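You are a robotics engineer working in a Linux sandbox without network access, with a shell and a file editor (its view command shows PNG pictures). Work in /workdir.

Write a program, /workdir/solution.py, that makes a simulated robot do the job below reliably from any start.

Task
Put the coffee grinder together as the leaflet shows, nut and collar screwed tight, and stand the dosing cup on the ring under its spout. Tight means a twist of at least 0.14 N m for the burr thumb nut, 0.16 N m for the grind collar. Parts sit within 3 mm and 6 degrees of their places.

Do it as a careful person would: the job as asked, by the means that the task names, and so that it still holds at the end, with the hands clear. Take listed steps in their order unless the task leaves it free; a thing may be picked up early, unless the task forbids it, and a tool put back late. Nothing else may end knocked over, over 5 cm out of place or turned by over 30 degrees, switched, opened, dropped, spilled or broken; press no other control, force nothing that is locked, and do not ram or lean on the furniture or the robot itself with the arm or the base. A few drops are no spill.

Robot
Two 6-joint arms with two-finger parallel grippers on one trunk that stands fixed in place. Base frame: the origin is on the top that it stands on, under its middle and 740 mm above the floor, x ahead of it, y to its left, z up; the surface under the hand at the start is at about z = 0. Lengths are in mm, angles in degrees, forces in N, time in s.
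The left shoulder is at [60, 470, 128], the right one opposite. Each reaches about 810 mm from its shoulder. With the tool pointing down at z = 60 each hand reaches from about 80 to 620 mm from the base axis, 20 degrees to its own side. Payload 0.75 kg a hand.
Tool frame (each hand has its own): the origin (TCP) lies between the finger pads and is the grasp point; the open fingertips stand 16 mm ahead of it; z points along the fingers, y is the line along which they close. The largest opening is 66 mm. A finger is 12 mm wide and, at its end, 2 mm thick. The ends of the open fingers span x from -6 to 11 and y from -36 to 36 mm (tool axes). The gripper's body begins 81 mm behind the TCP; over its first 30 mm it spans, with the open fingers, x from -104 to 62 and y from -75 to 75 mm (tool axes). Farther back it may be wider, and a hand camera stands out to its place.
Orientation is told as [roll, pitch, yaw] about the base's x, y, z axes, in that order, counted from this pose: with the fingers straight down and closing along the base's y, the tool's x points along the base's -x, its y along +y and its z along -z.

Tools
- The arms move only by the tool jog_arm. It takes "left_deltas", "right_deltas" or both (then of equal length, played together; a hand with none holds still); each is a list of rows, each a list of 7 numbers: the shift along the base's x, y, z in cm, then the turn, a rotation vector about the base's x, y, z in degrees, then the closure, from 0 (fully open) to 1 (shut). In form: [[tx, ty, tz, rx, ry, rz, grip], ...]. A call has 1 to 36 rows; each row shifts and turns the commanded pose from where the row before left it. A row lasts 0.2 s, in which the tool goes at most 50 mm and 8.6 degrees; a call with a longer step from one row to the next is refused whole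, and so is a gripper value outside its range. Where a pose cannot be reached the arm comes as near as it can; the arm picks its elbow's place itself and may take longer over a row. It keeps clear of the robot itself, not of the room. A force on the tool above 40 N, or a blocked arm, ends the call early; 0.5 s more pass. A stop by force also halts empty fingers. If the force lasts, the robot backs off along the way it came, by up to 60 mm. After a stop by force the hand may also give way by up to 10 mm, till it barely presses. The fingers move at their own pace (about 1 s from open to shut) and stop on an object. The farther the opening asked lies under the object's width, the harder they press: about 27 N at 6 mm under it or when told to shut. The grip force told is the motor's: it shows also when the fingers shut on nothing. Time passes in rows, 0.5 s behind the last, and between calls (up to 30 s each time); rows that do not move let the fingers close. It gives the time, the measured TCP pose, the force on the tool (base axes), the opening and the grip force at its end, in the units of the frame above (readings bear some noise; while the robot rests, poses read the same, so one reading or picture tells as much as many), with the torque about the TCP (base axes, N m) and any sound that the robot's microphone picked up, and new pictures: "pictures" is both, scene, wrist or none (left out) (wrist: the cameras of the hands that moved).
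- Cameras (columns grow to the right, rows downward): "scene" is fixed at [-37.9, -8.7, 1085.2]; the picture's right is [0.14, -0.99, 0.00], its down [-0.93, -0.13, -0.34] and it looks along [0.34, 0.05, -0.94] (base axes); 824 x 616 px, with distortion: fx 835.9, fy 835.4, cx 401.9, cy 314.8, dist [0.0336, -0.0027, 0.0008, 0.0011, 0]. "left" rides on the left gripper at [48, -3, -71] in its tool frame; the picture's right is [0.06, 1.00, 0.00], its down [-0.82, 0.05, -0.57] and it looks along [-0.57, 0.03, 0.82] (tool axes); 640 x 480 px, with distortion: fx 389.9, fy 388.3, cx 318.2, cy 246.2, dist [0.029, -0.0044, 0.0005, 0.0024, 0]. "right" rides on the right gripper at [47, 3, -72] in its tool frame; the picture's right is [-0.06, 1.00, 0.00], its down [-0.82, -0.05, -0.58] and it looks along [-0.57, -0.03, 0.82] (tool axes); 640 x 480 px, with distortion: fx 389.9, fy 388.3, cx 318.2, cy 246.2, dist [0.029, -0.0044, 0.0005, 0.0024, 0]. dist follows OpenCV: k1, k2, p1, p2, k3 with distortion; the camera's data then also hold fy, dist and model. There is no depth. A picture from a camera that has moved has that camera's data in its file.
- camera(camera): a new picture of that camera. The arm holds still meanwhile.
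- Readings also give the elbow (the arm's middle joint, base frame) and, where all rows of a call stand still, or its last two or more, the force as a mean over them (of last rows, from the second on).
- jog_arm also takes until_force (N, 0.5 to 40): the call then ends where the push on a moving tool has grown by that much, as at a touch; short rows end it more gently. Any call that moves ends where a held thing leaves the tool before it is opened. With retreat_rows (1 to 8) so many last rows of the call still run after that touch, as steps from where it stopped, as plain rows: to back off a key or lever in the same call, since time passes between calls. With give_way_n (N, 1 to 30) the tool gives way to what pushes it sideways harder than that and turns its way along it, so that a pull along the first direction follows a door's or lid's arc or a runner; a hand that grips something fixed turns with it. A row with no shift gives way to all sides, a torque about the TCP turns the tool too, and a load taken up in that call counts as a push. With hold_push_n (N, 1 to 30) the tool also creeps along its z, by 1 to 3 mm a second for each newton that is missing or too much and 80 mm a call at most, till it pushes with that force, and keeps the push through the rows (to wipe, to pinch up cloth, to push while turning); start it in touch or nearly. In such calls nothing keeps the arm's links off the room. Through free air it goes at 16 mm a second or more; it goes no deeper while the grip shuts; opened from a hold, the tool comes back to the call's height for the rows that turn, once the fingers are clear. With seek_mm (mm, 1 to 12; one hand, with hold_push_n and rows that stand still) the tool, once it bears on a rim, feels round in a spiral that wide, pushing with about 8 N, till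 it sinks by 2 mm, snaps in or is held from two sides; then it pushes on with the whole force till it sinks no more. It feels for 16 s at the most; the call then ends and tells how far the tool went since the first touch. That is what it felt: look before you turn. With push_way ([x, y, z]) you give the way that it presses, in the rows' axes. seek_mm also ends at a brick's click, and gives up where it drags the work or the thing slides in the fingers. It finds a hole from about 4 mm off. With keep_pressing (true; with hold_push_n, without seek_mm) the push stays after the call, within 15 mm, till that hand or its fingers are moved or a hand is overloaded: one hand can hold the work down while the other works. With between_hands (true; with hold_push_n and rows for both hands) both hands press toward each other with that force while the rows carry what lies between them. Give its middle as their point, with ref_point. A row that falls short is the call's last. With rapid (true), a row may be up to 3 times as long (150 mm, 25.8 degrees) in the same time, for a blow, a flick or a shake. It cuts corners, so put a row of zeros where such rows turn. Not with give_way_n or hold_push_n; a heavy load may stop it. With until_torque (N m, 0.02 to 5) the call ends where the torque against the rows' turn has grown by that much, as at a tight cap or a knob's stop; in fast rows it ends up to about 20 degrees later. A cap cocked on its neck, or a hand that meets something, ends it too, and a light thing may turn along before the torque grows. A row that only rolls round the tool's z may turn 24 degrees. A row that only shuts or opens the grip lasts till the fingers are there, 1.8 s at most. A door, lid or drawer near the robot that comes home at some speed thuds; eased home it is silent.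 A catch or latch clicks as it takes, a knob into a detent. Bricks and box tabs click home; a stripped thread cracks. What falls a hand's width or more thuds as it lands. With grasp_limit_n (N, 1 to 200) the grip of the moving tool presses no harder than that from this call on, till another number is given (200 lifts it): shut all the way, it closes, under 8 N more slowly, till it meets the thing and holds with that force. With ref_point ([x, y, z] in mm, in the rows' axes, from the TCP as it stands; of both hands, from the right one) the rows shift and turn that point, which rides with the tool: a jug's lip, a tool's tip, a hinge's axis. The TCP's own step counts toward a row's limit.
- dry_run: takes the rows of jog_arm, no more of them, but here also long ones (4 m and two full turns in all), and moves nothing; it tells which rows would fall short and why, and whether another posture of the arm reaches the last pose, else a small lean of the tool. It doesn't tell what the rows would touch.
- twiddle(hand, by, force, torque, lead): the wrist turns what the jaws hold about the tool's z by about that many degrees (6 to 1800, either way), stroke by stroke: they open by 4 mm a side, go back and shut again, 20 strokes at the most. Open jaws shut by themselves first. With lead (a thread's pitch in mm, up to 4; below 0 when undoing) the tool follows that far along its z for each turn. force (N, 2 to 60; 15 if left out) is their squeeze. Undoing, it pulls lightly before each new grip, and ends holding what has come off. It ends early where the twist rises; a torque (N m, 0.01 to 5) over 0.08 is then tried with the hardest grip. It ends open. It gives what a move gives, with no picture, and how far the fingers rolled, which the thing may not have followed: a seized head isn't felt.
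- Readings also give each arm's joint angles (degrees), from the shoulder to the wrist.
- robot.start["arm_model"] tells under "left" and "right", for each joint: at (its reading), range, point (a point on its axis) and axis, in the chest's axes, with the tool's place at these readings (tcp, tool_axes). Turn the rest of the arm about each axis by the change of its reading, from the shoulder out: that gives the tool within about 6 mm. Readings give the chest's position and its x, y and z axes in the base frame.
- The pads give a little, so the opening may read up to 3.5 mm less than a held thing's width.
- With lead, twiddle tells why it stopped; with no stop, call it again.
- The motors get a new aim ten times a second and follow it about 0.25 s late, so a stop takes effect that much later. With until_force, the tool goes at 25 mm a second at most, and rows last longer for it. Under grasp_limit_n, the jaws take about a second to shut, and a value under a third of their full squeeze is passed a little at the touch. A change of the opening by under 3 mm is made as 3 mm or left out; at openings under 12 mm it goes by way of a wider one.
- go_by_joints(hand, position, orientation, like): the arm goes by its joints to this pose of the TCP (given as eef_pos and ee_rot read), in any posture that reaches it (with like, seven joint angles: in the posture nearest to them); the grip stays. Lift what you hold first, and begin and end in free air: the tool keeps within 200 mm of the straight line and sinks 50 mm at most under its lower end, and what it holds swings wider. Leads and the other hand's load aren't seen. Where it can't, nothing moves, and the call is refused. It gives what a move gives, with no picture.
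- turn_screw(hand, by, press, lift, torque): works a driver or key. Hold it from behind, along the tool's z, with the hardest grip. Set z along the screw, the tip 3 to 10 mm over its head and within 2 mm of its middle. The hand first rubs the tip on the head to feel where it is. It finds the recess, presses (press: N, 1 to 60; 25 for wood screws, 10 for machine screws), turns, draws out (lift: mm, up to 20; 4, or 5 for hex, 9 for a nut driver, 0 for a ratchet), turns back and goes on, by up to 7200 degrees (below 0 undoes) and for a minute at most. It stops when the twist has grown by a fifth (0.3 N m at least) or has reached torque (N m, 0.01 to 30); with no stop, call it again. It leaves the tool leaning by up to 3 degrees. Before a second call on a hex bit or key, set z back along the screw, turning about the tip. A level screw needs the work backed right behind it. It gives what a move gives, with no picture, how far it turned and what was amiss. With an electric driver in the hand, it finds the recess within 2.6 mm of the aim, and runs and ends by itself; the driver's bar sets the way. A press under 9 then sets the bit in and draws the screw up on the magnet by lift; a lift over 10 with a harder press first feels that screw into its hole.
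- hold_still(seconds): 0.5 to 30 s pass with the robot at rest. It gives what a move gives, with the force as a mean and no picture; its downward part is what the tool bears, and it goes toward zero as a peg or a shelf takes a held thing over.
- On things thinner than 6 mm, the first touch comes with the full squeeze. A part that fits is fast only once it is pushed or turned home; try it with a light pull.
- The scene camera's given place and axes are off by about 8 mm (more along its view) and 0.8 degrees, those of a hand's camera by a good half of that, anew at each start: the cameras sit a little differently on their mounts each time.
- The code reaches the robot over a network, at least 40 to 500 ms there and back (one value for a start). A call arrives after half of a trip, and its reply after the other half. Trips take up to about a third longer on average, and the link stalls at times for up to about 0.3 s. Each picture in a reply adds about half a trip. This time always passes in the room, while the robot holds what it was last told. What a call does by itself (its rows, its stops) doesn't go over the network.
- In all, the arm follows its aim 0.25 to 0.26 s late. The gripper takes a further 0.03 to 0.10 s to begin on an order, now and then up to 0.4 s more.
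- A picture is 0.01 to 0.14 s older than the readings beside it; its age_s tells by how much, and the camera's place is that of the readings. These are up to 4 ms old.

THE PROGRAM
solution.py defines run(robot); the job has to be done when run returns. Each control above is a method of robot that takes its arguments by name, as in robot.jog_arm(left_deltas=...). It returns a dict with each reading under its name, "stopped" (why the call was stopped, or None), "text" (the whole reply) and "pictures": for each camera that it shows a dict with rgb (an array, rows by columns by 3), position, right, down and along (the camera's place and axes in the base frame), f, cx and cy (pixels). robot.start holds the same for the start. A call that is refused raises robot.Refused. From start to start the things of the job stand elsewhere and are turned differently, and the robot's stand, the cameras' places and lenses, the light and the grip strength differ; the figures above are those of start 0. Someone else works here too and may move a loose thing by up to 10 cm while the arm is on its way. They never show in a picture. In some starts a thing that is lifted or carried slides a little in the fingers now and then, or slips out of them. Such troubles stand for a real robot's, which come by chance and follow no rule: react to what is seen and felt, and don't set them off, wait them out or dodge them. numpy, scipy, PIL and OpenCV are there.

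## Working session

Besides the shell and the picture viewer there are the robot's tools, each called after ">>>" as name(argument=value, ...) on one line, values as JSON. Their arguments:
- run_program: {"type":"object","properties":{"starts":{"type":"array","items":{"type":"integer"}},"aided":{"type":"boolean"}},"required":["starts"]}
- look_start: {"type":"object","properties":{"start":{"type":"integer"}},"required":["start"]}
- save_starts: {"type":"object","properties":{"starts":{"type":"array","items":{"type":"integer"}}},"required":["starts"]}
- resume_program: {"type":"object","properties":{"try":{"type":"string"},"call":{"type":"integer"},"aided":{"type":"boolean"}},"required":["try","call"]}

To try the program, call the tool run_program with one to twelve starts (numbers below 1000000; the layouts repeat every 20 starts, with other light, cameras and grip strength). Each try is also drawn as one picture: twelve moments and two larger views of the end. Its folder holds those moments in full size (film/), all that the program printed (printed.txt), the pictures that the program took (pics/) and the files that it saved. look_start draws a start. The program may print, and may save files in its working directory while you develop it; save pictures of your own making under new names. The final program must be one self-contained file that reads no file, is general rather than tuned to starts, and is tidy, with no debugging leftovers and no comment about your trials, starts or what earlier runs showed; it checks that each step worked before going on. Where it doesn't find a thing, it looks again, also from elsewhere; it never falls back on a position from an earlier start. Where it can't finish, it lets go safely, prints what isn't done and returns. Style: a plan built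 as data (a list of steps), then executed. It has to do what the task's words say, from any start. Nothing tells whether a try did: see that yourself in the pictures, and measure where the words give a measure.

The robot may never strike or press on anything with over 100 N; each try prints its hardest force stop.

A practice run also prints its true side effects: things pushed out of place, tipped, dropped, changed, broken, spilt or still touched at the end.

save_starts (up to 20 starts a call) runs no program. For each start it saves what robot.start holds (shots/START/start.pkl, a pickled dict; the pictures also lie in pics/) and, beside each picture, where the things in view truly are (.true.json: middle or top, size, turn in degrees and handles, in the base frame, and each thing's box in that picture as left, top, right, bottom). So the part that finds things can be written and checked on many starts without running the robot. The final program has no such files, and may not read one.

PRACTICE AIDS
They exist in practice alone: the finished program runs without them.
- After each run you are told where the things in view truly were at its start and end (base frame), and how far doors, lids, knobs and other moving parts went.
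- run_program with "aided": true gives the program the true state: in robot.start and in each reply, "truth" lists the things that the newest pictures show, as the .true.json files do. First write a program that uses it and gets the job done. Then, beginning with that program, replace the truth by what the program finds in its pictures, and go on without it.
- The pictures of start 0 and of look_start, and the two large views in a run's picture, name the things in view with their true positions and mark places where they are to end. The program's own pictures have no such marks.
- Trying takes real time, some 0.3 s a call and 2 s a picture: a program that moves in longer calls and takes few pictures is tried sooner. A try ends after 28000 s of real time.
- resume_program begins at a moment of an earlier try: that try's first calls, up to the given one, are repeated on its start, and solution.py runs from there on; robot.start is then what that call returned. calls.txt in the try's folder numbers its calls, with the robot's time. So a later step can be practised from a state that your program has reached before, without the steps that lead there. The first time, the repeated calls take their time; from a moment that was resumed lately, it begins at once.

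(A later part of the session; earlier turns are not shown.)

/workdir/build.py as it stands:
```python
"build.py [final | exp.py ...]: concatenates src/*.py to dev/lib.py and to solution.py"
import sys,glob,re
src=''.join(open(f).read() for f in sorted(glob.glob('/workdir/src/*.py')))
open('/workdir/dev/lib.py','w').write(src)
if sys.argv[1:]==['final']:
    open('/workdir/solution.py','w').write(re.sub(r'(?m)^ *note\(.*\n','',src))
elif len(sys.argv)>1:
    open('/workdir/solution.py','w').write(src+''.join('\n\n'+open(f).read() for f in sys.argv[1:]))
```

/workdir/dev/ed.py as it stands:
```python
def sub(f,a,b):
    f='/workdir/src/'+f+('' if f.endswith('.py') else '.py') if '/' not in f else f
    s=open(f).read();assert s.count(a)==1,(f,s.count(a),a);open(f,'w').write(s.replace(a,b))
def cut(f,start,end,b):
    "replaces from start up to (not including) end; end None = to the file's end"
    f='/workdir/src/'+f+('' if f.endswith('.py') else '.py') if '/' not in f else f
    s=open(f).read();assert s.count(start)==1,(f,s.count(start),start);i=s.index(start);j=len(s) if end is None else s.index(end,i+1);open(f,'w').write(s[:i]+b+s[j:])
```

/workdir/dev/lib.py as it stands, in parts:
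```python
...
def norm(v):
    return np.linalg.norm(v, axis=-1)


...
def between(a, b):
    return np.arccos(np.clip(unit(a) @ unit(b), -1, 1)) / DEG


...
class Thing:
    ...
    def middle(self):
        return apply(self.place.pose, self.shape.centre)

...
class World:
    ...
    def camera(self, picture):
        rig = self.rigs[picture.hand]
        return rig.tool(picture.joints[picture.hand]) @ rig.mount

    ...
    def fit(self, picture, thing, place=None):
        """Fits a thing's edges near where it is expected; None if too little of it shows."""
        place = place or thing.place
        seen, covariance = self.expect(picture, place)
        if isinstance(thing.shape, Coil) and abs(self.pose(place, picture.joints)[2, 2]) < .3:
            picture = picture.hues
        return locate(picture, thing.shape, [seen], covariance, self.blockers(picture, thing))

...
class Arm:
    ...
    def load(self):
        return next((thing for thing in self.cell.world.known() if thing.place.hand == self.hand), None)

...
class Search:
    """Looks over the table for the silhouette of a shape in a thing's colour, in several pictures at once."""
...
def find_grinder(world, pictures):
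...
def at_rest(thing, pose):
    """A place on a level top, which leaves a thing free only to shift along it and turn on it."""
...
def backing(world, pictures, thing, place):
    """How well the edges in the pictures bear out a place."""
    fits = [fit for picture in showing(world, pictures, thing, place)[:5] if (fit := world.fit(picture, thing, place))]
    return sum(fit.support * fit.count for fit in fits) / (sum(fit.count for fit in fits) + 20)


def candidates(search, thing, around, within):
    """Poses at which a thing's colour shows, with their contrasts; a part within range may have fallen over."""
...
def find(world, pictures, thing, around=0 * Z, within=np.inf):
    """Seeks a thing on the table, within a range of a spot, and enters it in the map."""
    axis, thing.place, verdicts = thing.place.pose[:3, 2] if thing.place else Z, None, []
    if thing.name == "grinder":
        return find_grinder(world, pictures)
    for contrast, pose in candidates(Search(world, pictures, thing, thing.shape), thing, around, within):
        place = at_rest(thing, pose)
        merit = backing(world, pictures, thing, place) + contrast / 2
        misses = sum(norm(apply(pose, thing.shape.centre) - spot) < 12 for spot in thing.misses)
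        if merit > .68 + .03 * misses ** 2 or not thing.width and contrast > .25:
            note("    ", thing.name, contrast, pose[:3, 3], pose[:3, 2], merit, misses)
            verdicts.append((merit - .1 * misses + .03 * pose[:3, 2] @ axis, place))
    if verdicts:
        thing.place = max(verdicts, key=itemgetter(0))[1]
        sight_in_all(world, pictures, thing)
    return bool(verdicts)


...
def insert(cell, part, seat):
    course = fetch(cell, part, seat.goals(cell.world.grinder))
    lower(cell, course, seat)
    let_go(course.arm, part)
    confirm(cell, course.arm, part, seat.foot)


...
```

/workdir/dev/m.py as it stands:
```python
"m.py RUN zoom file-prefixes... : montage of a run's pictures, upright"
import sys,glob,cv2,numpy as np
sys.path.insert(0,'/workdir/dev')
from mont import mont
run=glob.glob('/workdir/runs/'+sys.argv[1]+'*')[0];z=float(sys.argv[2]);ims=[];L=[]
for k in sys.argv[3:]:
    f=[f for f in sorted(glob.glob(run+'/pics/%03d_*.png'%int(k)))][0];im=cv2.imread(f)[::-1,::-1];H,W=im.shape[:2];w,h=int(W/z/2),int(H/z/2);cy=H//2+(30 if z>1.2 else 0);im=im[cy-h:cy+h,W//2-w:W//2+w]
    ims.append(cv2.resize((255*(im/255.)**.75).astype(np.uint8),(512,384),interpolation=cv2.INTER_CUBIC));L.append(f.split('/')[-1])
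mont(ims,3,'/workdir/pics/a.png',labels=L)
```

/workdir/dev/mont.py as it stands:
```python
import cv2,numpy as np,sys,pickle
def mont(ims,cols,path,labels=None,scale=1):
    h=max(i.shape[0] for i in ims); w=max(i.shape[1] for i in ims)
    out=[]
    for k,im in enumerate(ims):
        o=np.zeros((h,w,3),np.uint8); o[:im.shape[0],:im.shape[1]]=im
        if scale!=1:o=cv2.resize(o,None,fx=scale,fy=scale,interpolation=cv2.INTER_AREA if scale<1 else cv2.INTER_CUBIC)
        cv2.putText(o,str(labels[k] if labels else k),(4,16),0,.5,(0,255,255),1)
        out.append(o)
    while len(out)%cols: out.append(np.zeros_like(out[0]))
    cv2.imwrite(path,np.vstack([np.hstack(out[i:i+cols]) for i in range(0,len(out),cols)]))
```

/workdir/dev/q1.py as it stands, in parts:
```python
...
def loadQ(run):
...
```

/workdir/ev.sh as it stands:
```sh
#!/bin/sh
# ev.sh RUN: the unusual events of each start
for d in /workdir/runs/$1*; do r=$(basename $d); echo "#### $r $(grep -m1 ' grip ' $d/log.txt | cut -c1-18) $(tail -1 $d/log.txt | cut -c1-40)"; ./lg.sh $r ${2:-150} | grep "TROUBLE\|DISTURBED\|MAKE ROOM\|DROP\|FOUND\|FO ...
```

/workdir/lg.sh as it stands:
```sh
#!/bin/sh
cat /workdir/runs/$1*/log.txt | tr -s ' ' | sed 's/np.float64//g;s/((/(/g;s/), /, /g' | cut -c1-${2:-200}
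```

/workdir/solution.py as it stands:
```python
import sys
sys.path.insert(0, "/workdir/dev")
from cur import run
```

>>> run_program(starts=[140,142,145,149,153,154])

```text
start 140: the program ran to its end; ended at 3435 s after 1987 calls; force stops 0; side effects: none; picture: runs/041_start140/film.png
truly, at the start (base frame, mm): coffee grinder middle [281.0, -39.0, 85.0], turned -88.0 degrees; burr spring middle [383.0, 88.0, 13.0], turned 110.0 degrees; burr spring middle [274.0, 100.0, 13.0], turned 157.0 degrees; burr spring middle [310.0, 175.0, 13.0], turned 147.0 degrees; cone burr middle [140.0, 113.0, 17.0], turned 33.0 degrees; ring burr middle [229.0, 424.0, 15.0], turned -87.0 degrees; bean hopper middle [499.0, -72.0, 34.0], turned 159.0 degrees; hopper lid middle [399.0, -363.0, 14.0], turned 127.0 degrees; dosing cup middle [483.0, -216.0, 29.0], turned 134.0 degrees; burr thumb nut middle [245.0, 135.0, 8.0], turned -128.0 degrees; grind collar middle [274.0, -246.0, 26.0], turned -84.0 degrees; spring block middle [370.0, 225.0, 8.0], turned -90.0 degrees; grinder leaflet middle [567.0, 273.0, 133.0], turned -100.0 degrees
truly, at the end (base frame, mm): coffee grinder middle [281.0, -40.0, 85.0], turned -87.0 degrees; bean hopper middle [309.0, -39.0, 211.0], turned 146.0 degrees; hopper lid middle [308.0, -39.0, 252.0], turned -173.0 degrees; dosing cup middle [216.0, -43.0, 39.0], turned 90.0 degrees; grind collar middle [309.0, -38.0, 163.0], turned -65.0 degrees; spring block middle [370.0, 225.0, 8.0], turned -90.0 degrees; grinder leaflet middle [567.0, 273.0, 133.0], turned -100.0 degrees
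done

start 142: the program ran to its end; ended at 2463 s after 1479 calls; force stops 0; side effects: none; picture: runs/041_start142/film.png
truly, at the start (base frame, mm): coffee grinder middle [280.0, 3.0, 85.0], turned -84.0 degrees; burr spring middle [400.0, 246.0, 13.0], turned -124.0 degrees; burr spring middle [247.0, 252.0, 13.0], turned -135.0 degrees; burr spring middle [483.0, -44.0, 13.0], turned 105.0 degrees; cone burr middle [382.0, 175.0, 17.0], turned 143.0 degrees; ring burr middle [224.0, 177.0, 15.0], turned 127.0 degrees; bean hopper middle [180.0, -170.0, 34.0], turned 78.0 degrees; hopper lid middle [41.0, -290.0, 14.0], turned -1.0 degrees; dosing cup middle [78.0, -93.0, 29.0], turned -10.0 degrees; burr thumb nut middle [278.0, 465.0, 8.0], turned 140.0 degrees; grind collar middle [285.0, -370.0, 26.0], turned -22.0 degrees; spring block middle [320.0, 225.0, 8.0], turned -90.0 degrees; grinder leaflet middle [547.0, 327.0, 133.0], turned -91.0 degrees
truly, at the end (base frame, mm): coffee grinder middle [280.0, 2.0, 85.0], turned -84.0 degrees; bean hopper middle [308.0, 6.0, 211.0], turned 93.0 degrees; hopper lid middle [308.0, 6.0, 252.0], turned -144.0 degrees; dosing cup middle [217.0, -4.0, 39.0], turned -76.0 degrees; grind collar middle [308.0, 5.0, 163.0], turned 47.0 degrees; spring block middle [320.0, 225.0, 8.0], turned -90.0 degrees; grinder leaflet middle [547.0, 327.0, 133.0], turned -91.0 degrees
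done

start 145: the program ran to its end; ended at 3263 s after 1761 calls; force stops 0; side effects: none; picture: runs/041_start145/film.png
truly, at the start (base frame, mm): coffee grinder middle [307.0, 47.0, 85.0], turned -89.0 degrees; burr spring middle [470.0, 117.0, 13.0], turned 57.0 degrees; burr spring middle [501.0, 139.0, 13.0], turned 99.0 degrees; burr spring middle [344.0, 175.0, 13.0], turned -84.0 degrees; cone burr middle [291.0, 498.0, 17.0], turned 132.0 degrees; ring burr middle [393.0, 451.0, 15.0], turned -32.0 degrees; bean hopper middle [443.0, -147.0, 34.0], turned -16.0 degrees; hopper lid middle [433.0, -254.0, 14.0], turned 12.0 degrees; dosing cup middle [259.0, -266.0, 29.0], turned -135.0 degrees; burr thumb nut middle [480.0, 325.0, 8.0], turned -12.0 degrees; grind collar middle [484.0, -3.0, 26.0], turned -61.0 degrees; spring block middle [420.0, 275.0, 8.0], turned -90.0 degrees; grinder leaflet middle [632.0, 393.0, 133.0], turned -88.0 degrees
truly, at the end (base frame, mm): coffee grinder middle [307.0, 48.0, 85.0], turned -89.0 degrees; bean hopper middle [335.0, 48.0, 211.0], turned -138.0 degrees; hopper lid middle [336.0, 48.0, 252.0], turned -25.0 degrees; dosing cup middle [242.0, 46.0, 39.0], turned -136.0 degrees; grind collar middle [335.0, 48.0, 163.0], turned -68.0 degrees; spring block middle [420.0, 275.0, 8.0], turned -90.0 degrees
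done

start 149: the program ran to its end; ended at 3264 s after 1824 calls; force stops 0; side effects: none; picture: runs/041_start149/film.png
truly, at the start (base frame, mm): coffee grinder middle [235.0, -11.0, 85.0], turned 95.0 degrees; burr spring middle [112.0, 265.0, 13.0], turned 3.0 degrees; burr spring middle [265.0, 233.0, 13.0], turned 158.0 degrees; burr spring middle [188.0, 134.0, 13.0], turned 52.0 degrees; cone burr middle [331.0, 399.0, 17.0], turned 170.0 degrees; bean hopper middle [233.0, -412.0, 34.0], turned 39.0 degrees; hopper lid middle [171.0, -186.0, 14.0], turned 61.0 degrees; dosing cup middle [-2.0, -136.0, 29.0], turned -59.0 degrees; burr thumb nut middle [243.0, 142.0, 8.0], turned 48.0 degrees; grind collar middle [318.0, -164.0, 26.0], turned -167.0 degrees; spring block middle [320.0, 225.0, 8.0], turned -90.0 degrees; grinder leaflet middle [517.0, 329.0, 133.0], turned -94.0 degrees
truly, at the end (base frame, mm): coffee grinder middle [238.0, -17.0, 85.0], turned 92.0 degrees; bean hopper middle [209.0, -18.0, 211.0], turned -57.0 degrees; hopper lid middle [209.0, -17.0, 252.0], turned 127.0 degrees; dosing cup middle [303.0, -16.0, 39.0], turned 32.0 degrees; grind collar middle [210.0, -18.0, 163.0], turned 128.0 degrees; grinder leaflet middle [517.0, 329.0, 133.0], turned -94.0 degrees; spring block middle [320.0, 225.0, 8.0], turned -90.0 degrees
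done

start 153: the program ran to its end; ended at 3303 s after 1676 calls; force stops 1, the hardest at 40 N; side effects: none; picture: runs/041_start153/film.png
truly, at the start (base frame, mm): coffee grinder middle [502.0, -21.0, 85.0], turned 72.0 degrees; burr spring middle [326.0, 189.0, 13.0], turned -24.0 degrees; burr spring middle [236.0, 234.0, 13.0], turned -171.0 degrees; burr spring middle [254.0, 299.0, 13.0], turned -171.0 degrees; cone burr middle [434.0, 367.0, 17.0], turned 132.0 degrees; ring burr middle [266.0, 133.0, 15.0], turned 13.0 degrees; bean hopper middle [453.0, -193.0, 34.0], turned -118.0 degrees; hopper lid middle [422.0, -311.0, 14.0], turned -2.0 degrees; dosing cup middle [279.0, -88.0, 29.0], turned 111.0 degrees; burr thumb nut middle [352.0, 4.0, 8.0], turned 164.0 degrees; grind collar middle [197.0, -240.0, 26.0], turned -62.0 degrees; spring block middle [420.0, 225.0, 8.0], turned -90.0 degrees; grinder leaflet middle [650.0, 307.0, 133.0], turned -94.0 degrees
truly, at the end (base frame, mm): coffee grinder middle [502.0, -21.0, 85.0], turned 72.0 degrees; burr spring middle [493.0, 4.0, 146.0], turned 62.0 degrees; burr spring middle [452.0, -5.0, 146.0], turned 88.0 degrees; burr spring middle [480.0, -36.0, 146.0], turned -143.0 degrees; cone burr middle [475.0, -12.0, 144.0], turned -165.0 degrees; ring burr middle [179.0, 84.0, 15.0], turned 14.0 degrees; bean hopper middle [297.0, 161.0, 34.0], turned -42.0 degrees; hopper lid middle [266.0, 262.0, 14.0], turned -49.0 degrees; dosing cup middle [474.0, 321.0, 29.0], turned 169.0 degrees; burr thumb nut middle [475.0, -12.0, 168.0], turned 5.0 degrees; grind collar middle [295.0, 8.0, 26.0], turned -57.0 degrees; spring block middle [420.0, 225.0, 8.0], turned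 -90.0 degrees; grinder leaflet middle [650.0, 307.0, 133.0], turned -94.0 degrees
ir/dev/cur.py", line 2360, in crowd
    if choose_grasp(cell,other,[g]):break
       ~~~~~~~~~~~~^^^^^^^^^^^^^^^^
  File "/workdir/dev/cur.py", line 1594, in choose_grasp
    tilts, height = (TILTS, part.pinch) if upright(part.place.pose) else (FALLEN_TILTS, part.pinch + 2)
                                                   ^^^^^^^^^^^^^^^
AttributeError: 'NoneType' object has no attribute 'pose'

start 154: the program ran to its end; ended at 2722 s after 1619 calls; force stops 0; side effects: none; picture: runs/041_start154/film.png
truly, at the start (base frame, mm): coffee grinder middle [488.0, -73.0, 85.0], turned 130.0 degrees; burr spring middle [293.0, 129.0, 13.0], turned -112.0 degrees; burr spring middle [501.0, 285.0, 13.0], turned -179.0 degrees; burr spring middle [350.0, 194.0, 13.0], turned 152.0 degrees; cone burr middle [511.0, 359.0, 17.0], turned 179.0 degrees; ring burr middle [132.0, 289.0, 15.0], turned 175.0 degrees; bean hopper middle [486.0, -375.0, 34.0], turned -147.0 degrees; hopper lid middle [537.0, -248.0, 14.0], turned -136.0 degrees; dosing cup middle [130.0, -211.0, 29.0], turned 93.0 degrees; burr thumb nut middle [259.0, 50.0, 8.0], turned -161.0 degrees; grind collar middle [198.0, -90.0, 26.0], turned -165.0 degrees; spring block middle [420.0, 225.0, 8.0], turned -90.0 degrees; grinder leaflet middle [648.0, 343.0, 133.0], turned -92.0 degrees
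truly, at the end (base frame, mm): coffee grinder middle [488.0, -73.0, 85.0], turned 130.0 degrees; bean hopper middle [467.0, -92.0, 211.0], turned -63.0 degrees; hopper lid middle [467.0, -92.0, 252.0], turned -94.0 degrees; dosing cup middle [539.0, -31.0, 39.0], turned 103.0 degrees; grind collar middle [467.0, -91.0, 163.0], turned -151.0 degrees; spring block middle [420.0, 225.0, 8.0], turned -90.0 degrees
done
```

```bash
cd /workdir; ./ev.sh 041 130 | grep -v "BITE\|STROKE\|SLID\|^ moved" | sed 's/ old \[.*//' | cut -c1-120
```

```text
#### 041_start140   grip 57.2 13.4  real 3337.6 calls 1987
DROP crowd hopper [274.13 177.4 33.95] beside spring 1 [312.03 176.4 12.9 ]
DISTURBED spring 1 300 call 89
 FORGET hopper [498.04 -73.6 33.91]
 FORGET spring 3 [496.53 652.01 12.93]
 FOUND hopper [274.64 180.3 33.99] [-0. 0. 1.] 
 FOUND spring 3 [383.12 89.64 12.87] [0. 0. 1.] 
TROUBLE things have been moved near the spring 1 
DROP crowd cup [358.7 115.88 28.85] beside spring 3 [383.68 88.99 12.87]
DISTURBED spring 3 300 call 353
 FORGET hopper [275.03 180.11 34.02]
 FORGET cup [ 482.6 -217.16 28.71]
 FORGET spring 3 [377.21 83.52 12.87]
 FOUND hopper [255.55 209.99 34.02] [-0. 0. 1.] 
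 FOUND cup [358.94 116.31 28.88] [-0. -0. 1.] 
 FOUND spring 3 [381.36 81.35 5. ] [0.29 0.96 0. ] 
TROUBLE things have been moved near the spring 3 
MAKE ROOM spring 3 cup
SET DOWN cup [495. -45. 0.] [0. 0. 1.]
DISTURBED spring 3 190 call 524
 FORGET spring 3 [381.34 81.37 5. ]
 FOUND spring 3 [383.43 89.15 12.85] [0. 0. 1.] 
TROUBLE things have been moved near the spring 3 
DROP crowd lid [106.96 148.54 14. ] beside cone burr [139.82 114.16 16.98]
DISTURBED cone burr 300 call 661
 FORGET lid [ 397.38 -363.8 14. ]
 FOUND lid [106.92 149.47 13.99] [ 0. -0. 1.] 
TROUBLE things have been moved near the cone burr 
DROP crowd collar [194.59 137.04 25.8 ] beside thumb nut [245.37 136.02 7.42]
DISTURBED thumb nut 300 call 835
 FORGET collar [ 272.58 -245.85 25.81]
 FOUND collar [193.03 137.92 25.87] [0. 0. 1.] 
TROUBLE things have been moved near the thumb nut 
DROP crowd cup [231.99 363.91 28.85] beside ring burr [230.57 424.91 14.76]
DISTURBED ring burr 300 call 1387
 FORGET cup [495.58 -46.88 28.72]
 FOUND cup [232.67 364.18 28.84] [-0. -0. 1.] 
TROUBLE things have been moved near the ring burr 
#### 041_start142   grip 8.5 33.4  real 2659.62 calls 1479
DROP crowd cup [502.95 -68.43 28.85] beside spring 3 [476.41 -42.95 12.79]
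DISTURBED spring 3 300 call 167
 FORGET cup [ 71.43 -94.42 28.77]
 FOUND cup [504.92 -66.79 28.9 ] [0. 0.01 1. ] 
TROUBLE things have been moved near the spring 3 
DROP crowd hopper [376.77 220.21 33.95] beside cone burr [374.86 175.98 16.94]
DISTURBED cone burr 300 call 335
 FORGET hopper [ 174.33 -171.22 34.01]
 FOUND hopper [375.97 220.38 34.07] [-0. 0. 1.] 
TROUBLE things have been moved near the cone burr 
DROP crowd cup [173.44 134.66 28.85] beside ring burr [215.98 176.08 14.87]
DISTURBED ring burr 300 call 805
 FORGET cup [505.22 -66.17 28.8 ]
 FOUND cup [173.63 133.88 28.93] [0.01 0. 1. ] 
TROUBLE things have been moved near the ring burr 
#### 041_start145   grip 56.4 33.0  real 3422.12 calls 1761
DROP crowd collar [340.29 217.66 25.8 ] beside spring 1 [341.1 171.91 12.88]
DISTURBED spring 1 300 call 93
 FORGET collar [479.74 -5.41 25.91]
 FOUND collar [340.14 218.28 25.94] [0. 0. 1.] 
TROUBLE things have been moved near the spring 1 
MAKE ROOM spring 1 collar
SET DOWN collar [240. 270. 0.] [0. 0. 1.]
DROP crowd cup [443.35 137.86 28.85] beside spring 3 [467.79 113.6 12.86]
DISTURBED spring 3 300 call 321
 FORGET cup [ 255.2 -269.07 28.72]
 FOUND cup [443.63 137.66 28.92] [-0. -0.01 1. ] 
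TROUBLE things have been moved near the spring 3 
MAKE ROOM spring 3 cup
SET DOWN cup [ 165. -150. 0.] [0. 0. 1.]
DROP crowd hopper [288.34 543.23 33.95] beside cone burr [287.5 495.98 16.95]
DISTURBED cone burr 300 call 508
 FORGET hopper [ 439.53 -149.62 33.93]
 FOUND hopper [287.97 542.93 34.03] [-0. 0. 1.] 
TROUBLE things have been moved near the cone burr 
DROP crowd cup [434.15 489.71 28.85] beside ring burr [389.24 447.76 14.7 ]
DISTURBED ring burr 300 call 1082
 FORGET cup [ 165.18 -150.6 28.79]
 FOUND cup [432.95 490.04 28.87] [ 0. -0. 1.] 
TROUBLE things have been moved near the ring burr 
 STOP left stopped in row 8 (left hand): the held thing left the tool; the commanded pose is now the measured one 
TROUBLE the left arm stopped: stopped in row 8 (left hand): the held thing left the tool; the commanded pose is now the 
 FORGET hopper [288.59 543.11 101.92]
 FOUND hopper [290.05 537.2 33.99] [-0. 0. 1.] 
#### 041_start149   grip 16.6 33.0  real 3267.13 calls 1824
DROP crowd lid [246.54 256.47 14. ] beside spring 1 [273.11 230.08 12.84]
DISTURBED spring 1 300 call 101
 FORGET lid [ 173.24 -188.26 14.05]
 FOUND lid [247.45 254.98 14.11] [-0. 0. 1.] 
TROUBLE things have been moved near the spring 1 
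SET DOWN spring 1 [420. 30. 0.] [0. 0. 1.]
TROUBLE in harness the left hand does not get to the spot
SET DOWN cup [477.56 -51.75 23.04] [-0.43 0.75 0.5 ]
 FORGET cup [466.26 -31.93 41.22]
DROP crowd collar [340.89 448.56 25.8 ] beside cone burr [341.03 396.09 16.96]
DISTURBED cone burr 300 call 399
 FORGET collar [ 321.55 -167.95 25.79]
 FOUND collar [340.93 448.29 25.92] [0. 0. 1.] 
 FOUND cup [461.22 -15.28 26.51] [-0.46 0.89 -0.01] 
TROUBLE things have been moved near the cone burr 
DROP crowd hopper [206.69 141.41 33.95] beside thumb nut [250.43 139.26 7.53]
DISTURBED thumb nut 300 call 596
 FORGET hopper [ 233.61 -415.14 34.04]
 FOUND hopper [206.85 141.54 33.99] [-0. 0. 1.] 
TROUBLE things have been moved near the thumb nut 
DROP crowd cup [183.01 315.49 28.85] beside ring burr [245.79 315.29 14.85]
DISTURBED ring burr 300 call 1139
 FORGET cup [461.62 -14.7 26.62]
 FOUND cup [184.04 314.84 28.82] [-0. -0. 1.] 
TROUBLE things have been moved near the ring burr 
DISTURBED cup 190 call 1698
TROUBLE things have been moved near the cup 
DISTURBED cup 190 call 1741
TROUBLE things have been moved near the cup 
#### 041_start153   grip 16.6 33.4  real 2768.14 calls 1676
DROP crowd lid [262.46 259.23 14. ] beside spring 1 [232.95 230.62 12.68]
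DISTURBED spring 1 300 call 98
 FORGET lid [ 418.26 -316.02 14.03]
 FOUND lid [264.14 258.55 14.24] [-0. -0. 1.] 
TROUBLE things have been moved near the spring 1 
DISTURBED spring 2 300 call 234
 FORGET ring burr [263.07 128.44 14.9 ]
 FOUND ring burr [175.7 80.29 15.04] [0. 0. 1.] 
TROUBLE things have been moved near the spring 2 
DROP crowd hopper [296.35 158.03 33.95] beside spring 3 [322.25 184.29 12.7 ]
DISTURBED spring 3 300 call 385
 FORGET hopper [ 449.2 -197.26 33.93]
 FOUND hopper [296.63 158.54 33.99] [ 0. -0. 1.] 
TROUBLE things have been moved near the spring 3 
DROP crowd cup [465.16 331.15 28.85] beside cone burr [432.79 362.52 16.92]
DISTURBED cone burr 300 call 565
 FORGET cup [275.83 -92.31 28.62]
TROUBLE things have been moved near the cone burr 
DISTURBED cone burr 300 call 710
TROUBLE things have been moved near the cone burr 
DROP crowd collar [296.89 1.66 25.8 ] beside thumb nut [349.13 -0.1 7.52]
DISTURBED thumb nut 300 call 911
 FORGET collar [ 192.85 -243.14 25.8 ]
 FOUND collar [297.08 2.31 25.81] [ 0. -0. 1.] 
TROUBLE things have been moved near the thumb nut 
DISTURBED thumb nut 190 call 1125
TROUBLE things have been moved near the thumb nut 
SET DOWN thumb nut [165. -45. 0.] [0. 0. 1.]
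 STOP right stopped in row 5 (right hand): the force on the tool passed its limit at 40 N (the readings are from after t
TROUBLE the right arm stopped: stopped in row 5 (right hand): the force on the tool passed its limit at 40 N (the readin
Traceback (most recent call last):
AttributeError: 'NoneType' object has no attribute 'pose'
#### 041_start154   grip 56.9 16.1  real 2910.09 calls 1619
DROP crowd hopper [353.25 156.82 33.95] beside spring 1 [352.94 193.48 12.79]
DISTURBED spring 1 300 call 95
 FORGET hopper [ 489.93 -376.86 34.03]
 FOUND hopper [354.45 162.29 34.12] [0. 0. 1.] 
TROUBLE things have been moved near the spring 1 
SET DOWN spring 3 [360. 15. 0.] [0. 0. 1.]
DROP crowd cup [483.55 391.15 28.85] beside cone burr [513.19 359.15 16.87]
DISTURBED cone burr 300 call 356
 FORGET cup [ 133.81 -211.86 28.84]
 FOUND cup [482.76 391.63 28.89] [ 0.01 -0. 1. ] 
TROUBLE things have been moved near the cone burr 
SET DOWN cone burr [165. 15. 0.] [0. 0. 1.]
 STOP right stopped in row 5 (right hand): the held thing left the tool; the commanded pose is now the measured one 
TROUBLE the right arm stopped: stopped in row 5 (right hand): the held thing left the tool; the commanded pose is now th
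 FORGET cone burr [286.52 12.58 191.74]
 FOUND cone burr [292.72 -97.97 11.19] [-0.64 0.76 -0.13] 
DROP crowd collar [210.81 49.39 25.8 ] beside thumb nut [262.11 49.45 7.5 ]
DISTURBED thumb nut 300 call 608
 FORGET collar [201.07 -90.09 25.75]
 FOUND collar [210.56 49. 25.8 ] [0. 0. 1.] 
TROUBLE things have been moved near the thumb nut 
 STOP left None ["left hand out of reach, approached as far as the arm can: row 1 (row 1: the arm would meet the robot's
TROUBLE in harness the left arm stopped: out of reach
SET DOWN cup [165. -90. 0.] [0. 0. 1.]
 STOP left stopped in row 7 (left hand): the held thing left the tool; the commanded pose is now the measured one 
TROUBLE the left arm stopped: stopped in row 7 (left hand): the held thing left the tool; the commanded pose is now the 
 FORGET ring burr [133.69 289.39 70.11]
 FOUND ring burr [130.23 297.12 14.91] [ 0. -0. 1.] 
```

```bash
cd /workdir; awk '/DISTURBED cone burr 300 call 565/,/DISTURBED cone burr 300 call 710/' runs/041_start153/log.txt | cut -c1-140 | head -50; grep -n -B14 -A8 "STOP right" runs/041_start153/log.txt | cut -c1-170 | head -40; grep -B10 -m1 "STOP right" runs/039_start114/log.txt | cut -c1-170; ls runs/041_start153/pics | grep png | sort -n | awk -F_ '$1>595 && $1<790' | tr '\n' ' '
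```

```text
DISTURBED cone burr 300 call 565
   backing ring burr 0.78
   backing collar 0.77
   backing lid 0.71
   backing spring block 0.8
   backing hopper 0.67
   backing cup 0.01
  FORGET cup [275.83 -92.31  28.62]
   backing thumb nut 0.8
   backing cone burr 0.78
     cup 0.37 [463.68 332.69   0.  ] [0. 0. 1.] 0.86 0
     cup 0.37 [463.68 332.69   0.  ] [0. 0. 1.] 0.86 1
     cup 0.36 [463.68 333.54   0.  ] [0. 0. 1.] 0.86 2
TROUBLE things have been moved near the cone burr 
== slide the cone burr onto the shaft t 1444.9
  grasp cone burr 10.27 ('left', 36, array([-0.01, -0.59, -0.81]))
     follow left cone burr [(np.float64(0.75), 1.9, 116), (np.float64(0.75), 1.3, 116)]
       same [ 0.08 -0.07  0.02 -0.    0.03  0.  ]
DISTURBED cone burr 300 call 710
501-  held 19.0 
502-     follow right grinder [(np.float64(0.73), 2.5, 235), (np.float64(0.72), 0.9, 235)]
503-       same [-0.22 -0.37 -0.   -0.   -0.    0.1 ]
504-     track thumb nut [-0.1  -0.05 -0.    1.  ] 0.51 0.5
505-     follow left grinder [(np.float64(0.69), 0.6, 303), (np.float64(0.69), 0.5, 303)]
506-       same [-0.03 -0.06 -0.   -0.   -0.    0.01]
507-     follow left thumb nut [(np.float64(0.84), 1.0, 13)]
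508-       same [-0.09  0.05 -0.   -0.05  0.19  0.  ]
509-   settle 0 [-0.47  0.87 -1.75]
510-     follow right grinder [(np.float64(0.71), 1.9, 276), (np.float64(0.71), 1.0, 276)]
511-       same [ 0.03 -0.06  0.    0.   -0.    0.09]
512-     track thumb nut [0. 0. 0. 0.] 0.93 0.93
513-  lined up [  0.62   0.89 174.55] [True, True] 
514-   settle 4 [-0.24  0.25  0.74]
515:  STOP right stopped in row 5 (right hand): the force on the tool passed its limit at 40 N (the readings are from after the stop); the commanded pose is now the measu
516-TROUBLE the right arm stopped: stopped in row 5 (right hand): the force on the tool passed its limit at 40 N (the readings are from after the stop); the commanded pos
517-== screw the thumb nut tight on the shaft t 2740.5
518-     follow right grinder [(np.float64(0.71), 1.5, 233), (np.float64(0.72), 1.0, 233)]
519-       same [-0.01 -0.1   0.    0.   -0.    0.03]
520-     SLID thumb nut [-0.1  -0.25 -0.7   0.  ] 0.69 -0.01
521-     follow left grinder [(np.float64(0.69), 0.9, 302), (np.float64(0.69), 0.5, 302)]
522-       same [ 0.02 -0.03 -0.   -0.    0.   -0.  ]
523-     follow left thumb nut [(np.float64(0.78), 2.3, 24)]
     track thumb nut [ 0.1  0.  -0.1  0. ] 0.81 0.81
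     follow left grinder [(np.float64(0.72), 0.8, 302), (np.float64(0.72), 0.4, 301)]
       same [-0.01  0.08  0.    0.   -0.    0.01]
     follow left thumb nut [(np.float64(0.85), 2.7, 53)]
       same [-0.44  0.03 -0.04  0.35  0.13 -0.  ]
   settle 2 [ 1.09 -0.87 -2.01]
     follow right grinder [(np.float64(0.69), 1.7, 254), (np.float64(0.69), 1.6, 254)]
       same [-0.04  0.   -0.   -0.   -0.    0.03]
     track thumb nut [0. 0. 0. 0.] 0.79 0.79
  lined up [ -1.45  -0.67 174.1 ] [True, True] 
  STOP right stopped in row 3 (right hand): the force on the tool passed its limit at 40 N (the readings are from after the stop); the commanded pose is now the measured 
596_left.png 598_left.png 601_left.png 603_left.png 606_left.png 608_left.png 610_left.png 622_left.png 625_left.png 628_left.png 630_left.png 632_left.png 634_left.png 636_left.png 638_left.png 640_left.png 642_left.png 645_right.png 647_right.png 649_right.png 651_right.png 653_right.png 655_right.png 658_right.png 660_right.png 662_right.png 665_left.png 667_left.png 669_left.png 672_right.png 674_right.png 676_right.png 679_left.png 681_left.png 683_left.png 685_left.png 687_left.png 690_left.png 692_left.png 694_left.png 696_left.png 699_right.png 701_right.png 703_right.png 705_right.png 707_right.png 709_right.png 711_right.png 713_right.png 715_right.png 719_left.png 721_left.png 723_left.png 725_left.png 727_left.png 729_left.png 731_left.png 733_left.png 735_left.png 737_left.png 739_left.png 741_left.png 743_left.png 745_left.png 748_left.png 750_left.png 752_left.png 755_right.png 757_right.png 759_right.png 761_right.png 763_right.png 765_right.png 767_right.png 769_right.png 772_left.png 775_left.png 777_left.png 780_left.png 782_left.png 784_left.png 786_left.png 788_left.png 
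```

```bash
cd /workdir; python3 dev/m.py 041_start153 1 665 667 669 672 674 676; cat dev/rq.py; cat dev/q2.py | head -40
```

```text
"rq.py RUN module [max]: replays a run and stores the state at each find(fallen=True)"
import sys,os,pickle,importlib;sys.path.insert(0,'/workdir/dev');os.chdir('/tmp')
import t0,numpy as np
M=importlib.import_module(sys.argv[2]);s,C=t0.loadlog(sys.argv[1]);MAX=int(sys.argv[3]) if len(sys.argv)>3 else 8
class End(Exception):pass
class R:
    start=s;Refused=KeyError;n=0
    def __getattr__(self,name):
        def f(**kw):
            if R.n>=len(C) or C[R.n]['name']!=name:raise End
            R.n+=1;return C[R.n-1]['r']
        return f
out=[];old=M.find;op=M.Cell.picture
def picture(c,arm):
    p=op(c,arm);p.data=dict(C[R.n-1]['r']['pictures'][arm.hand]);p.truth=C[R.n-1]['r'].get('truth');return p
def find(w,pictures,thing,*a,**k):
    if k.get('fallen') or len(a)>1:
        out.append(dict(n=R.n,world=pickle.dumps(w),name=thing.name,args=a,pics=[dict(data=p.data,hand=p.hand,joints=p.joints,free=np.packbits(p.free),truth=p.truth) for p in pictures]))
        if len(out)>=MAX:raise End
    return old(w,pictures,thing,*a,**k)
M.find=find;M.Cell.picture=picture;M.keep=lambda *a:None
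try:M.go(R())
except End:pass
pickle.dump(out,open('/workdir/dev/Q_%s.pkl'%sys.argv[1],'wb'));print(len(out),R.n,len(C))
"q2.py RUN.. : the first search of each kind for each dropped part"
from q4 import *
import lib
lib.note=lambda *a:None
for run in sys.argv[1:]:
    done={}
    E=pickle.load(open('/workdir/dev/Q_%s.pkl'%run,'rb'));A=[e['args'] for e in E];del E
    for a,(n,w,P,th) in zip(A,loadQ(run)):
        key=(th.name,a[1])
        if key in done or not P:continue
        done[key]=1;t=time.time();th.misses=();th.place=None;ok=find(w,P,th,*a)
        T=[t for p in P for t in p.truth or [] if th.name.split()[0] in t['name']]
        if not ok or not T:print(run,n,len(P),th.name,a[1],'found',ok,len(T),round(time.time()-t,1));continue
        t0=min(T,key=lambda t:norm(th.middle-t['centre']))
        print(run[-2:],n,len(P),th.name,a[1],(th.middle-t0['centre']).round(1),'tilt',round(between(th.place.pose[:3,2],Z)),t0['tilt'],'yaw',round(bearing(th.place.pose[:3,2])),t0.get('yaw'),'sup %.2f'%backing(w,P,th,th.place),round(time.time()-t,1),flush=True)
```

View /workdir/pics/a.png

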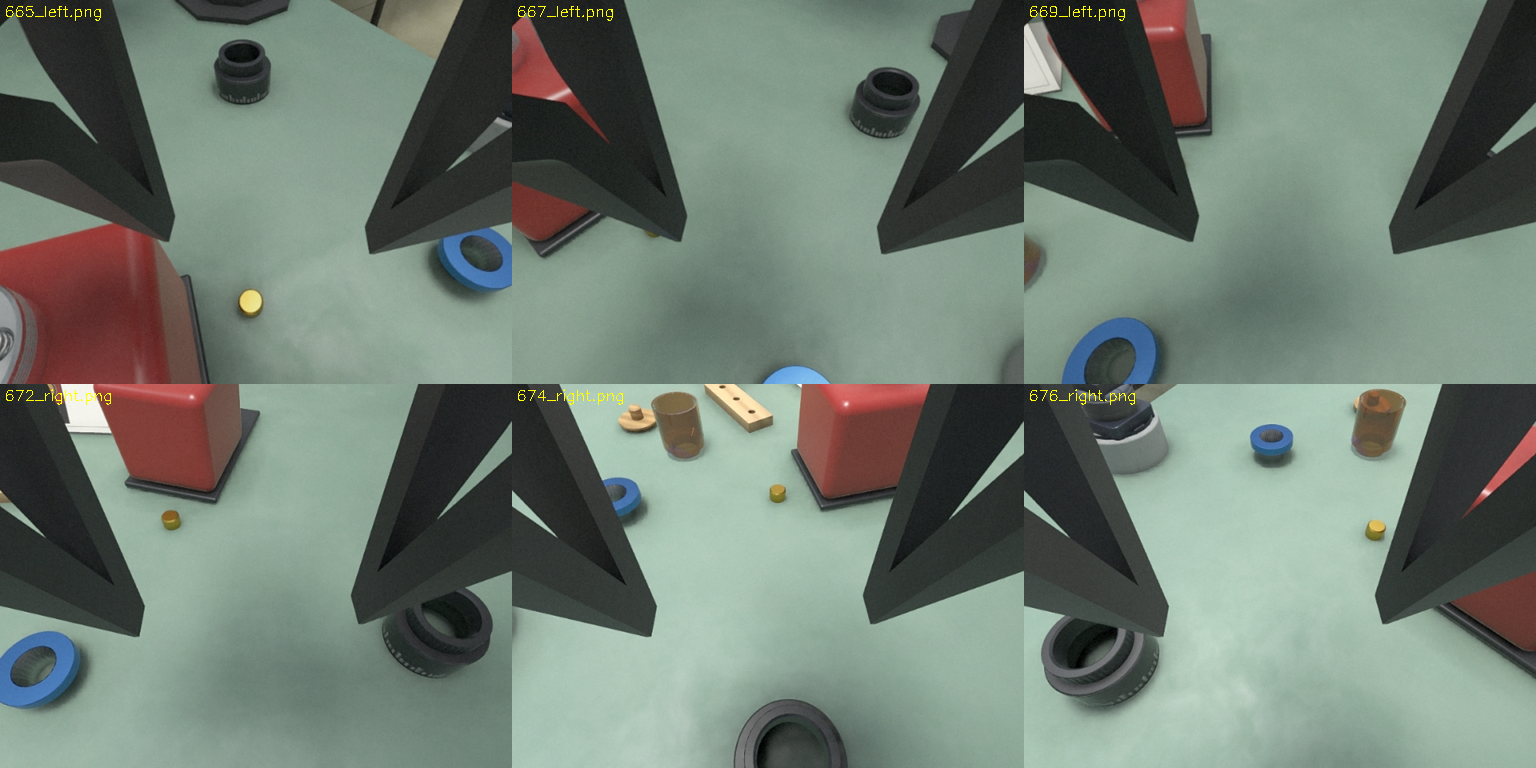

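```bash
cd /workdir; python3 dev/m.py 041_start153 1 719 721 723 725 727 729; python3 dev/rq.py 041_start153 cur41 14; cat dev/q4.py | head -20
```

```text
14 668 1676
"q4.py RUN name k: the k-th stored search for a thing, with crops around its true place"
from q1 import *
lib.note=lambda *a:print(*[round(float(x),2) if isinstance(x,(float,np.floating)) else x for x in a])
def Q(run,name):
    E=pickle.load(open('/workdir/dev/Q_%s.pkl'%run,'rb'))
    return [(n,w,P,th,e['args']) for e,(n,w,P,th) in zip(E,loadQ(run)) if th.name==name]
def crop(w,p,c,size=260,mm=70,S=None):
    s=apply(inv(w.camera(p)),c);u=p.project(s);k=size/(mm*390/s[2]);M=np.array([[-k,0,size/2+k*u[0]],[0,-k,size/2+k*u[1]]])
    im=(255*(p.rgb[...,::-1]/255.)**.7).astype(np.uint8) if S is None else np.array([(0,0,0),(200,0,0),(0,120,0),(255,255,255)],np.uint8)[S]
    return cv2.warpAffine(im,M,(size,size),flags=cv2.INTER_CUBIC if S is None else cv2.INTER_NEAREST)
if __name__=='__main__':
    ims=[]
    for arg in sys.argv[1:]:
        run,name,k,*c=arg.split(',');n,w,P,th,a=Q('035_start'+run,name)[int(k)];c=np.array(c,float);print(run,name,n,len(P),a)
        ok=find(w,P,th,*a);th.place=None;S=Search(w,P,th,th.shape)
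        ims+=([crop(w,p,c) for p in P]+[np.zeros((260,260,3),np.uint8)]*6)[:6]+([crop(w,p,c,S=m) for p,_,m in S.views]+[np.zeros((260,260,3),np.uint8)]*6)[:6]
    mont(ims,6,'/workdir/pics/a.png')
```

View /workdir/pics/a.png

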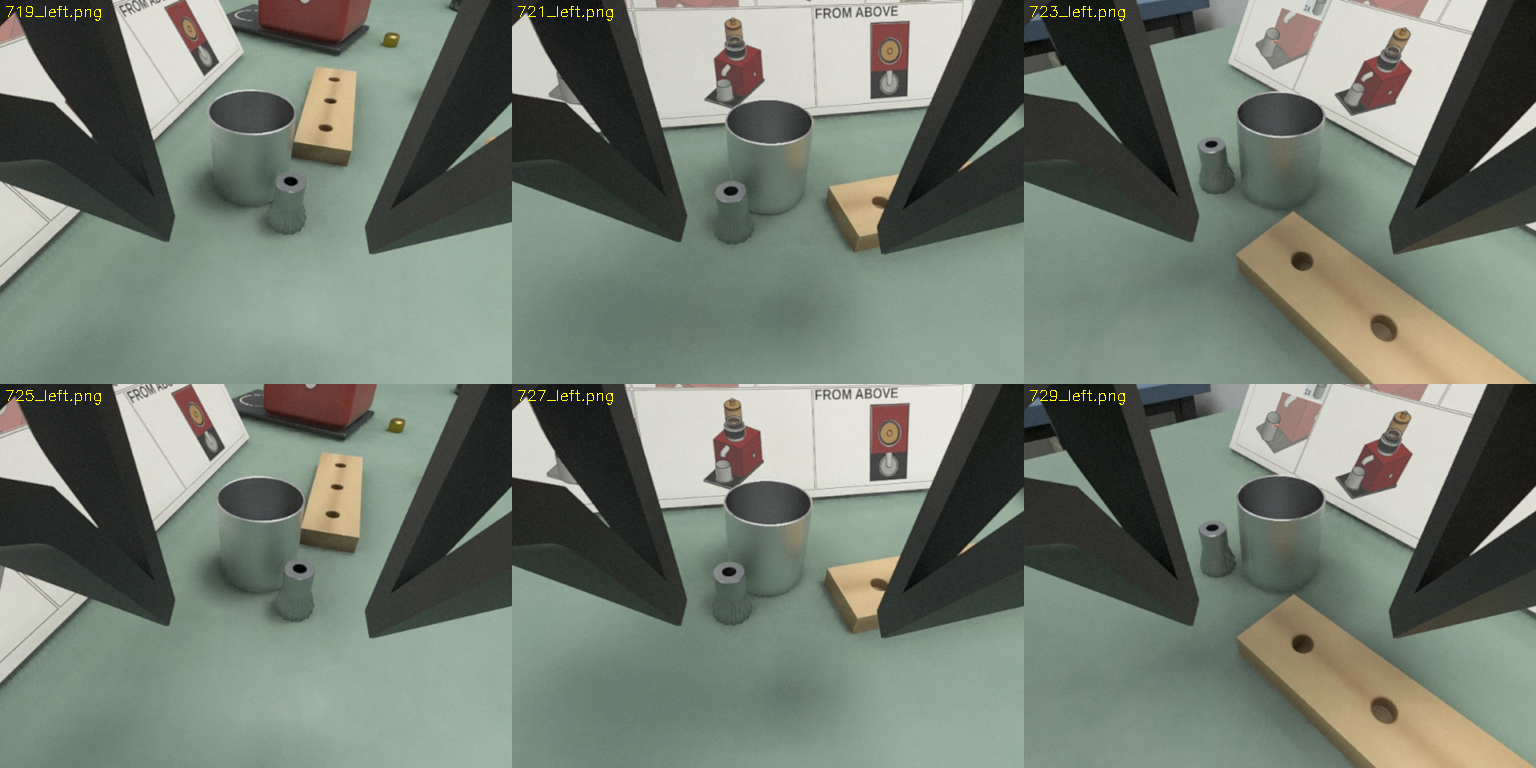

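```bash
cd /workdir; python3 - <<'E'
import sys;sys.path.insert(0,'dev')
from ed import *
sub('55_finding','''    axis, thing.place, verdicts = thing.place.pose[:3, 2] if thing.place else Z, None, []
    if thing.name == "grinder":
        return find_grinder(world, pictures)
    for contrast, pose in candidates(Search(world, pictures, thing, thing.shape), thing, around, within):
''','''    supposed, thing.place, verdicts = [thing.place.pose] if thing.place else [], None, []
    if thing.name == "grinder":
        return find_grinder(world, pictures)
    search, axis = Search(world, pictures, thing, thing.shape), supposed[0][:3, 2] if supposed else Z
    poses = [(max(search.contrast(pose[None])[0], 0), pose) for pose in supposed]
    for contrast, pose in poses + candidates(search, thing, around, within):
''')
E
python3 build.py; cat dev/q1.py | head -20; cat > dev/q9.py <<'E'
from q1 import *
import lib
lib.note=lambda *a:None
for run in sys.argv[1:]:
    E=pickle.load(open('/workdir/dev/Q_%s.pkl'%run,'rb'));A=[e['args'] for e in E];del E
    for a,(n,w,P,th) in zip(A,loadQ(run)):
        if a[1]!=40 or not P:continue
        ok=find(w,P,th,*a);T=[t for p in P for t in p.truth or [] if th.name.split()[0] in t['name']]
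        t0=T and ok and min(T,key=lambda t:norm(th.middle-t['centre']))
        print(run,n,len(P),th.name,ok,ok and (th.middle.round(),round(between(th.place.pose[:3,2],Z)),round(backing(w,P,th,th.place),2)),t0 and ((th.middle-t0['centre']).round(),t0['tilt']),flush=True)
E
ls dev/Q_*; python3 dev/q9.py 041_start153
```

```text
from t0 import *
import lib,io
lib.note=lambda *a:None
class U(pickle.Unpickler):
    def find_class(s,m,n):return getattr(lib,n) if m.startswith('cur') else super().find_class(m,n)
def loadQ(run):
    for e in pickle.load(open('/workdir/dev/Q_%s.pkl'%run,'rb')):
        w=U(io.BytesIO(e['world'])).load();P=[]
        for t,fresh in zip(w.things.values(),inventory()):
            if t.name!='grinder':
                t.shape=fresh.shape
                if t.place:t.place.shape=t.shape
        for d in e['pics']:
            p=Picture(Lazy(d['data']),d['hand'],d['joints']);p.free=np.unpackbits(d['free']).reshape(480,640);p.truth=d['truth'];P.append(p)
        yield e['n'],w,P,w.things[e['name']]
if __name__=='__main__':
  ims=[]
  for run in sys.argv[1:]:
    for n,w,P,th in loadQ(run):
        T={(tuple(t['centre']),t['tilt'],t.get('yaw')) for p in P for t in p.truth or [] if t['name']=='burr spring' and t['tilt']>20}
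dev/Q_033_start47.pkl
dev/Q_033_start48.pkl
dev/Q_033_start49.pkl
dev/Q_034_start66.pkl
dev/Q_035_start81.pkl
dev/Q_035_start82.pkl
dev/Q_035_start83.pkl
dev/Q_035_start84.pkl
dev/Q_035_start87.pkl
dev/Q_035_start91.pkl
dev/Q_041_start153.pkl
041_start153 188 3 lid True (array([264., 259.,  14.]), 0, np.float64(0.69)) []
041_start153 300 6 ring burr True (array([176.,  80.,  15.]), 0, np.float64(0.8)) []
041_start153 489 6 hopper True (array([297., 159.,  34.]), 0, np.float64(0.67)) []
041_start153 662 3 cup False False []
041_start153 668 3 cup False False []
```

```bash
cd /workdir; cat > /tmp/q.py <<'E'
import sys;sys.path.insert(0,'/workdir/dev')
from q1 import *
import lib
lib.note=lambda *a:print(*a)
for n,w,P,th in loadQ('041_start153'):
    if n==662:
        print(th.place.pose[:3,3],th.misses)
        for p in P:
            f=w.fit(p,th,at_rest(th,th.place.pose));print(f and (f.support,f.count,(w.camera(p)@f.pose)[:3,3]))
        find(w,P,th,th.middle,40)
E
python3 /tmp/q.py; grep -h "follow.* cup" runs/039*/log.txt runs/041*/log.txt | sed 's/np.float64//g' | awk '{print $4}' | tr -d '[(),' | sort -n | awk '{a[NR]=$1}END{print a[int(NR*.05)],a[int(NR*.15)],a[int(NR*.25)],a[int(NR*.5)],a[int(NR*.9)],NR}'; grep -h "^     cup .* 0$" runs/041*/log.txt | awk '{print $2,$(NF-1)}' | sort -k2 -n | tr '\n' ';'
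```

```text
[464.26 331.37  -0.25] ()
(np.float64(0.688502312715819), 105, array([464.16, 332.05,   0.21]))
(np.float64(0.7285174364569442), 105, array([464.49, 330.97,  -0.32]))
(np.float64(0.6446638574479642), 119, array([463.49, 330.75,   0.06]))
0.52 0.61 0.64 0.7 0.79 181
0.13 0.69;0.5 0.69;0.5 0.7;0.5 0.73;0.26 0.76;0.12 0.77;0.27 0.78;0.51 0.78;0.22 0.79;0.29 0.8;0.36 0.83;0.37 0.83;0.31 0.84;0.39 0.84;0.43 0.85;0.3 0.86;0.37 0.86;0.31 0.87;0.35 0.87;0.51 0.87;0.51 0.87;0.38 0.88;0.42 0.88;0.5 0.88;0.5 0.89;0.5 0.89;0.35 0.9;0.44 0.91;0.4 0.92;0.42 0.93;0.43 0.93;0.48 0.93;0.43 0.94;Traceback (most recent call last):
  File "/tmp/q.py", line 7, in <module>
    print(th.place.pose[:3,3],th.misses)
          ^^^^^^^^^^^^^
AttributeError: 'NoneType' object has no attribute 'pose'
```

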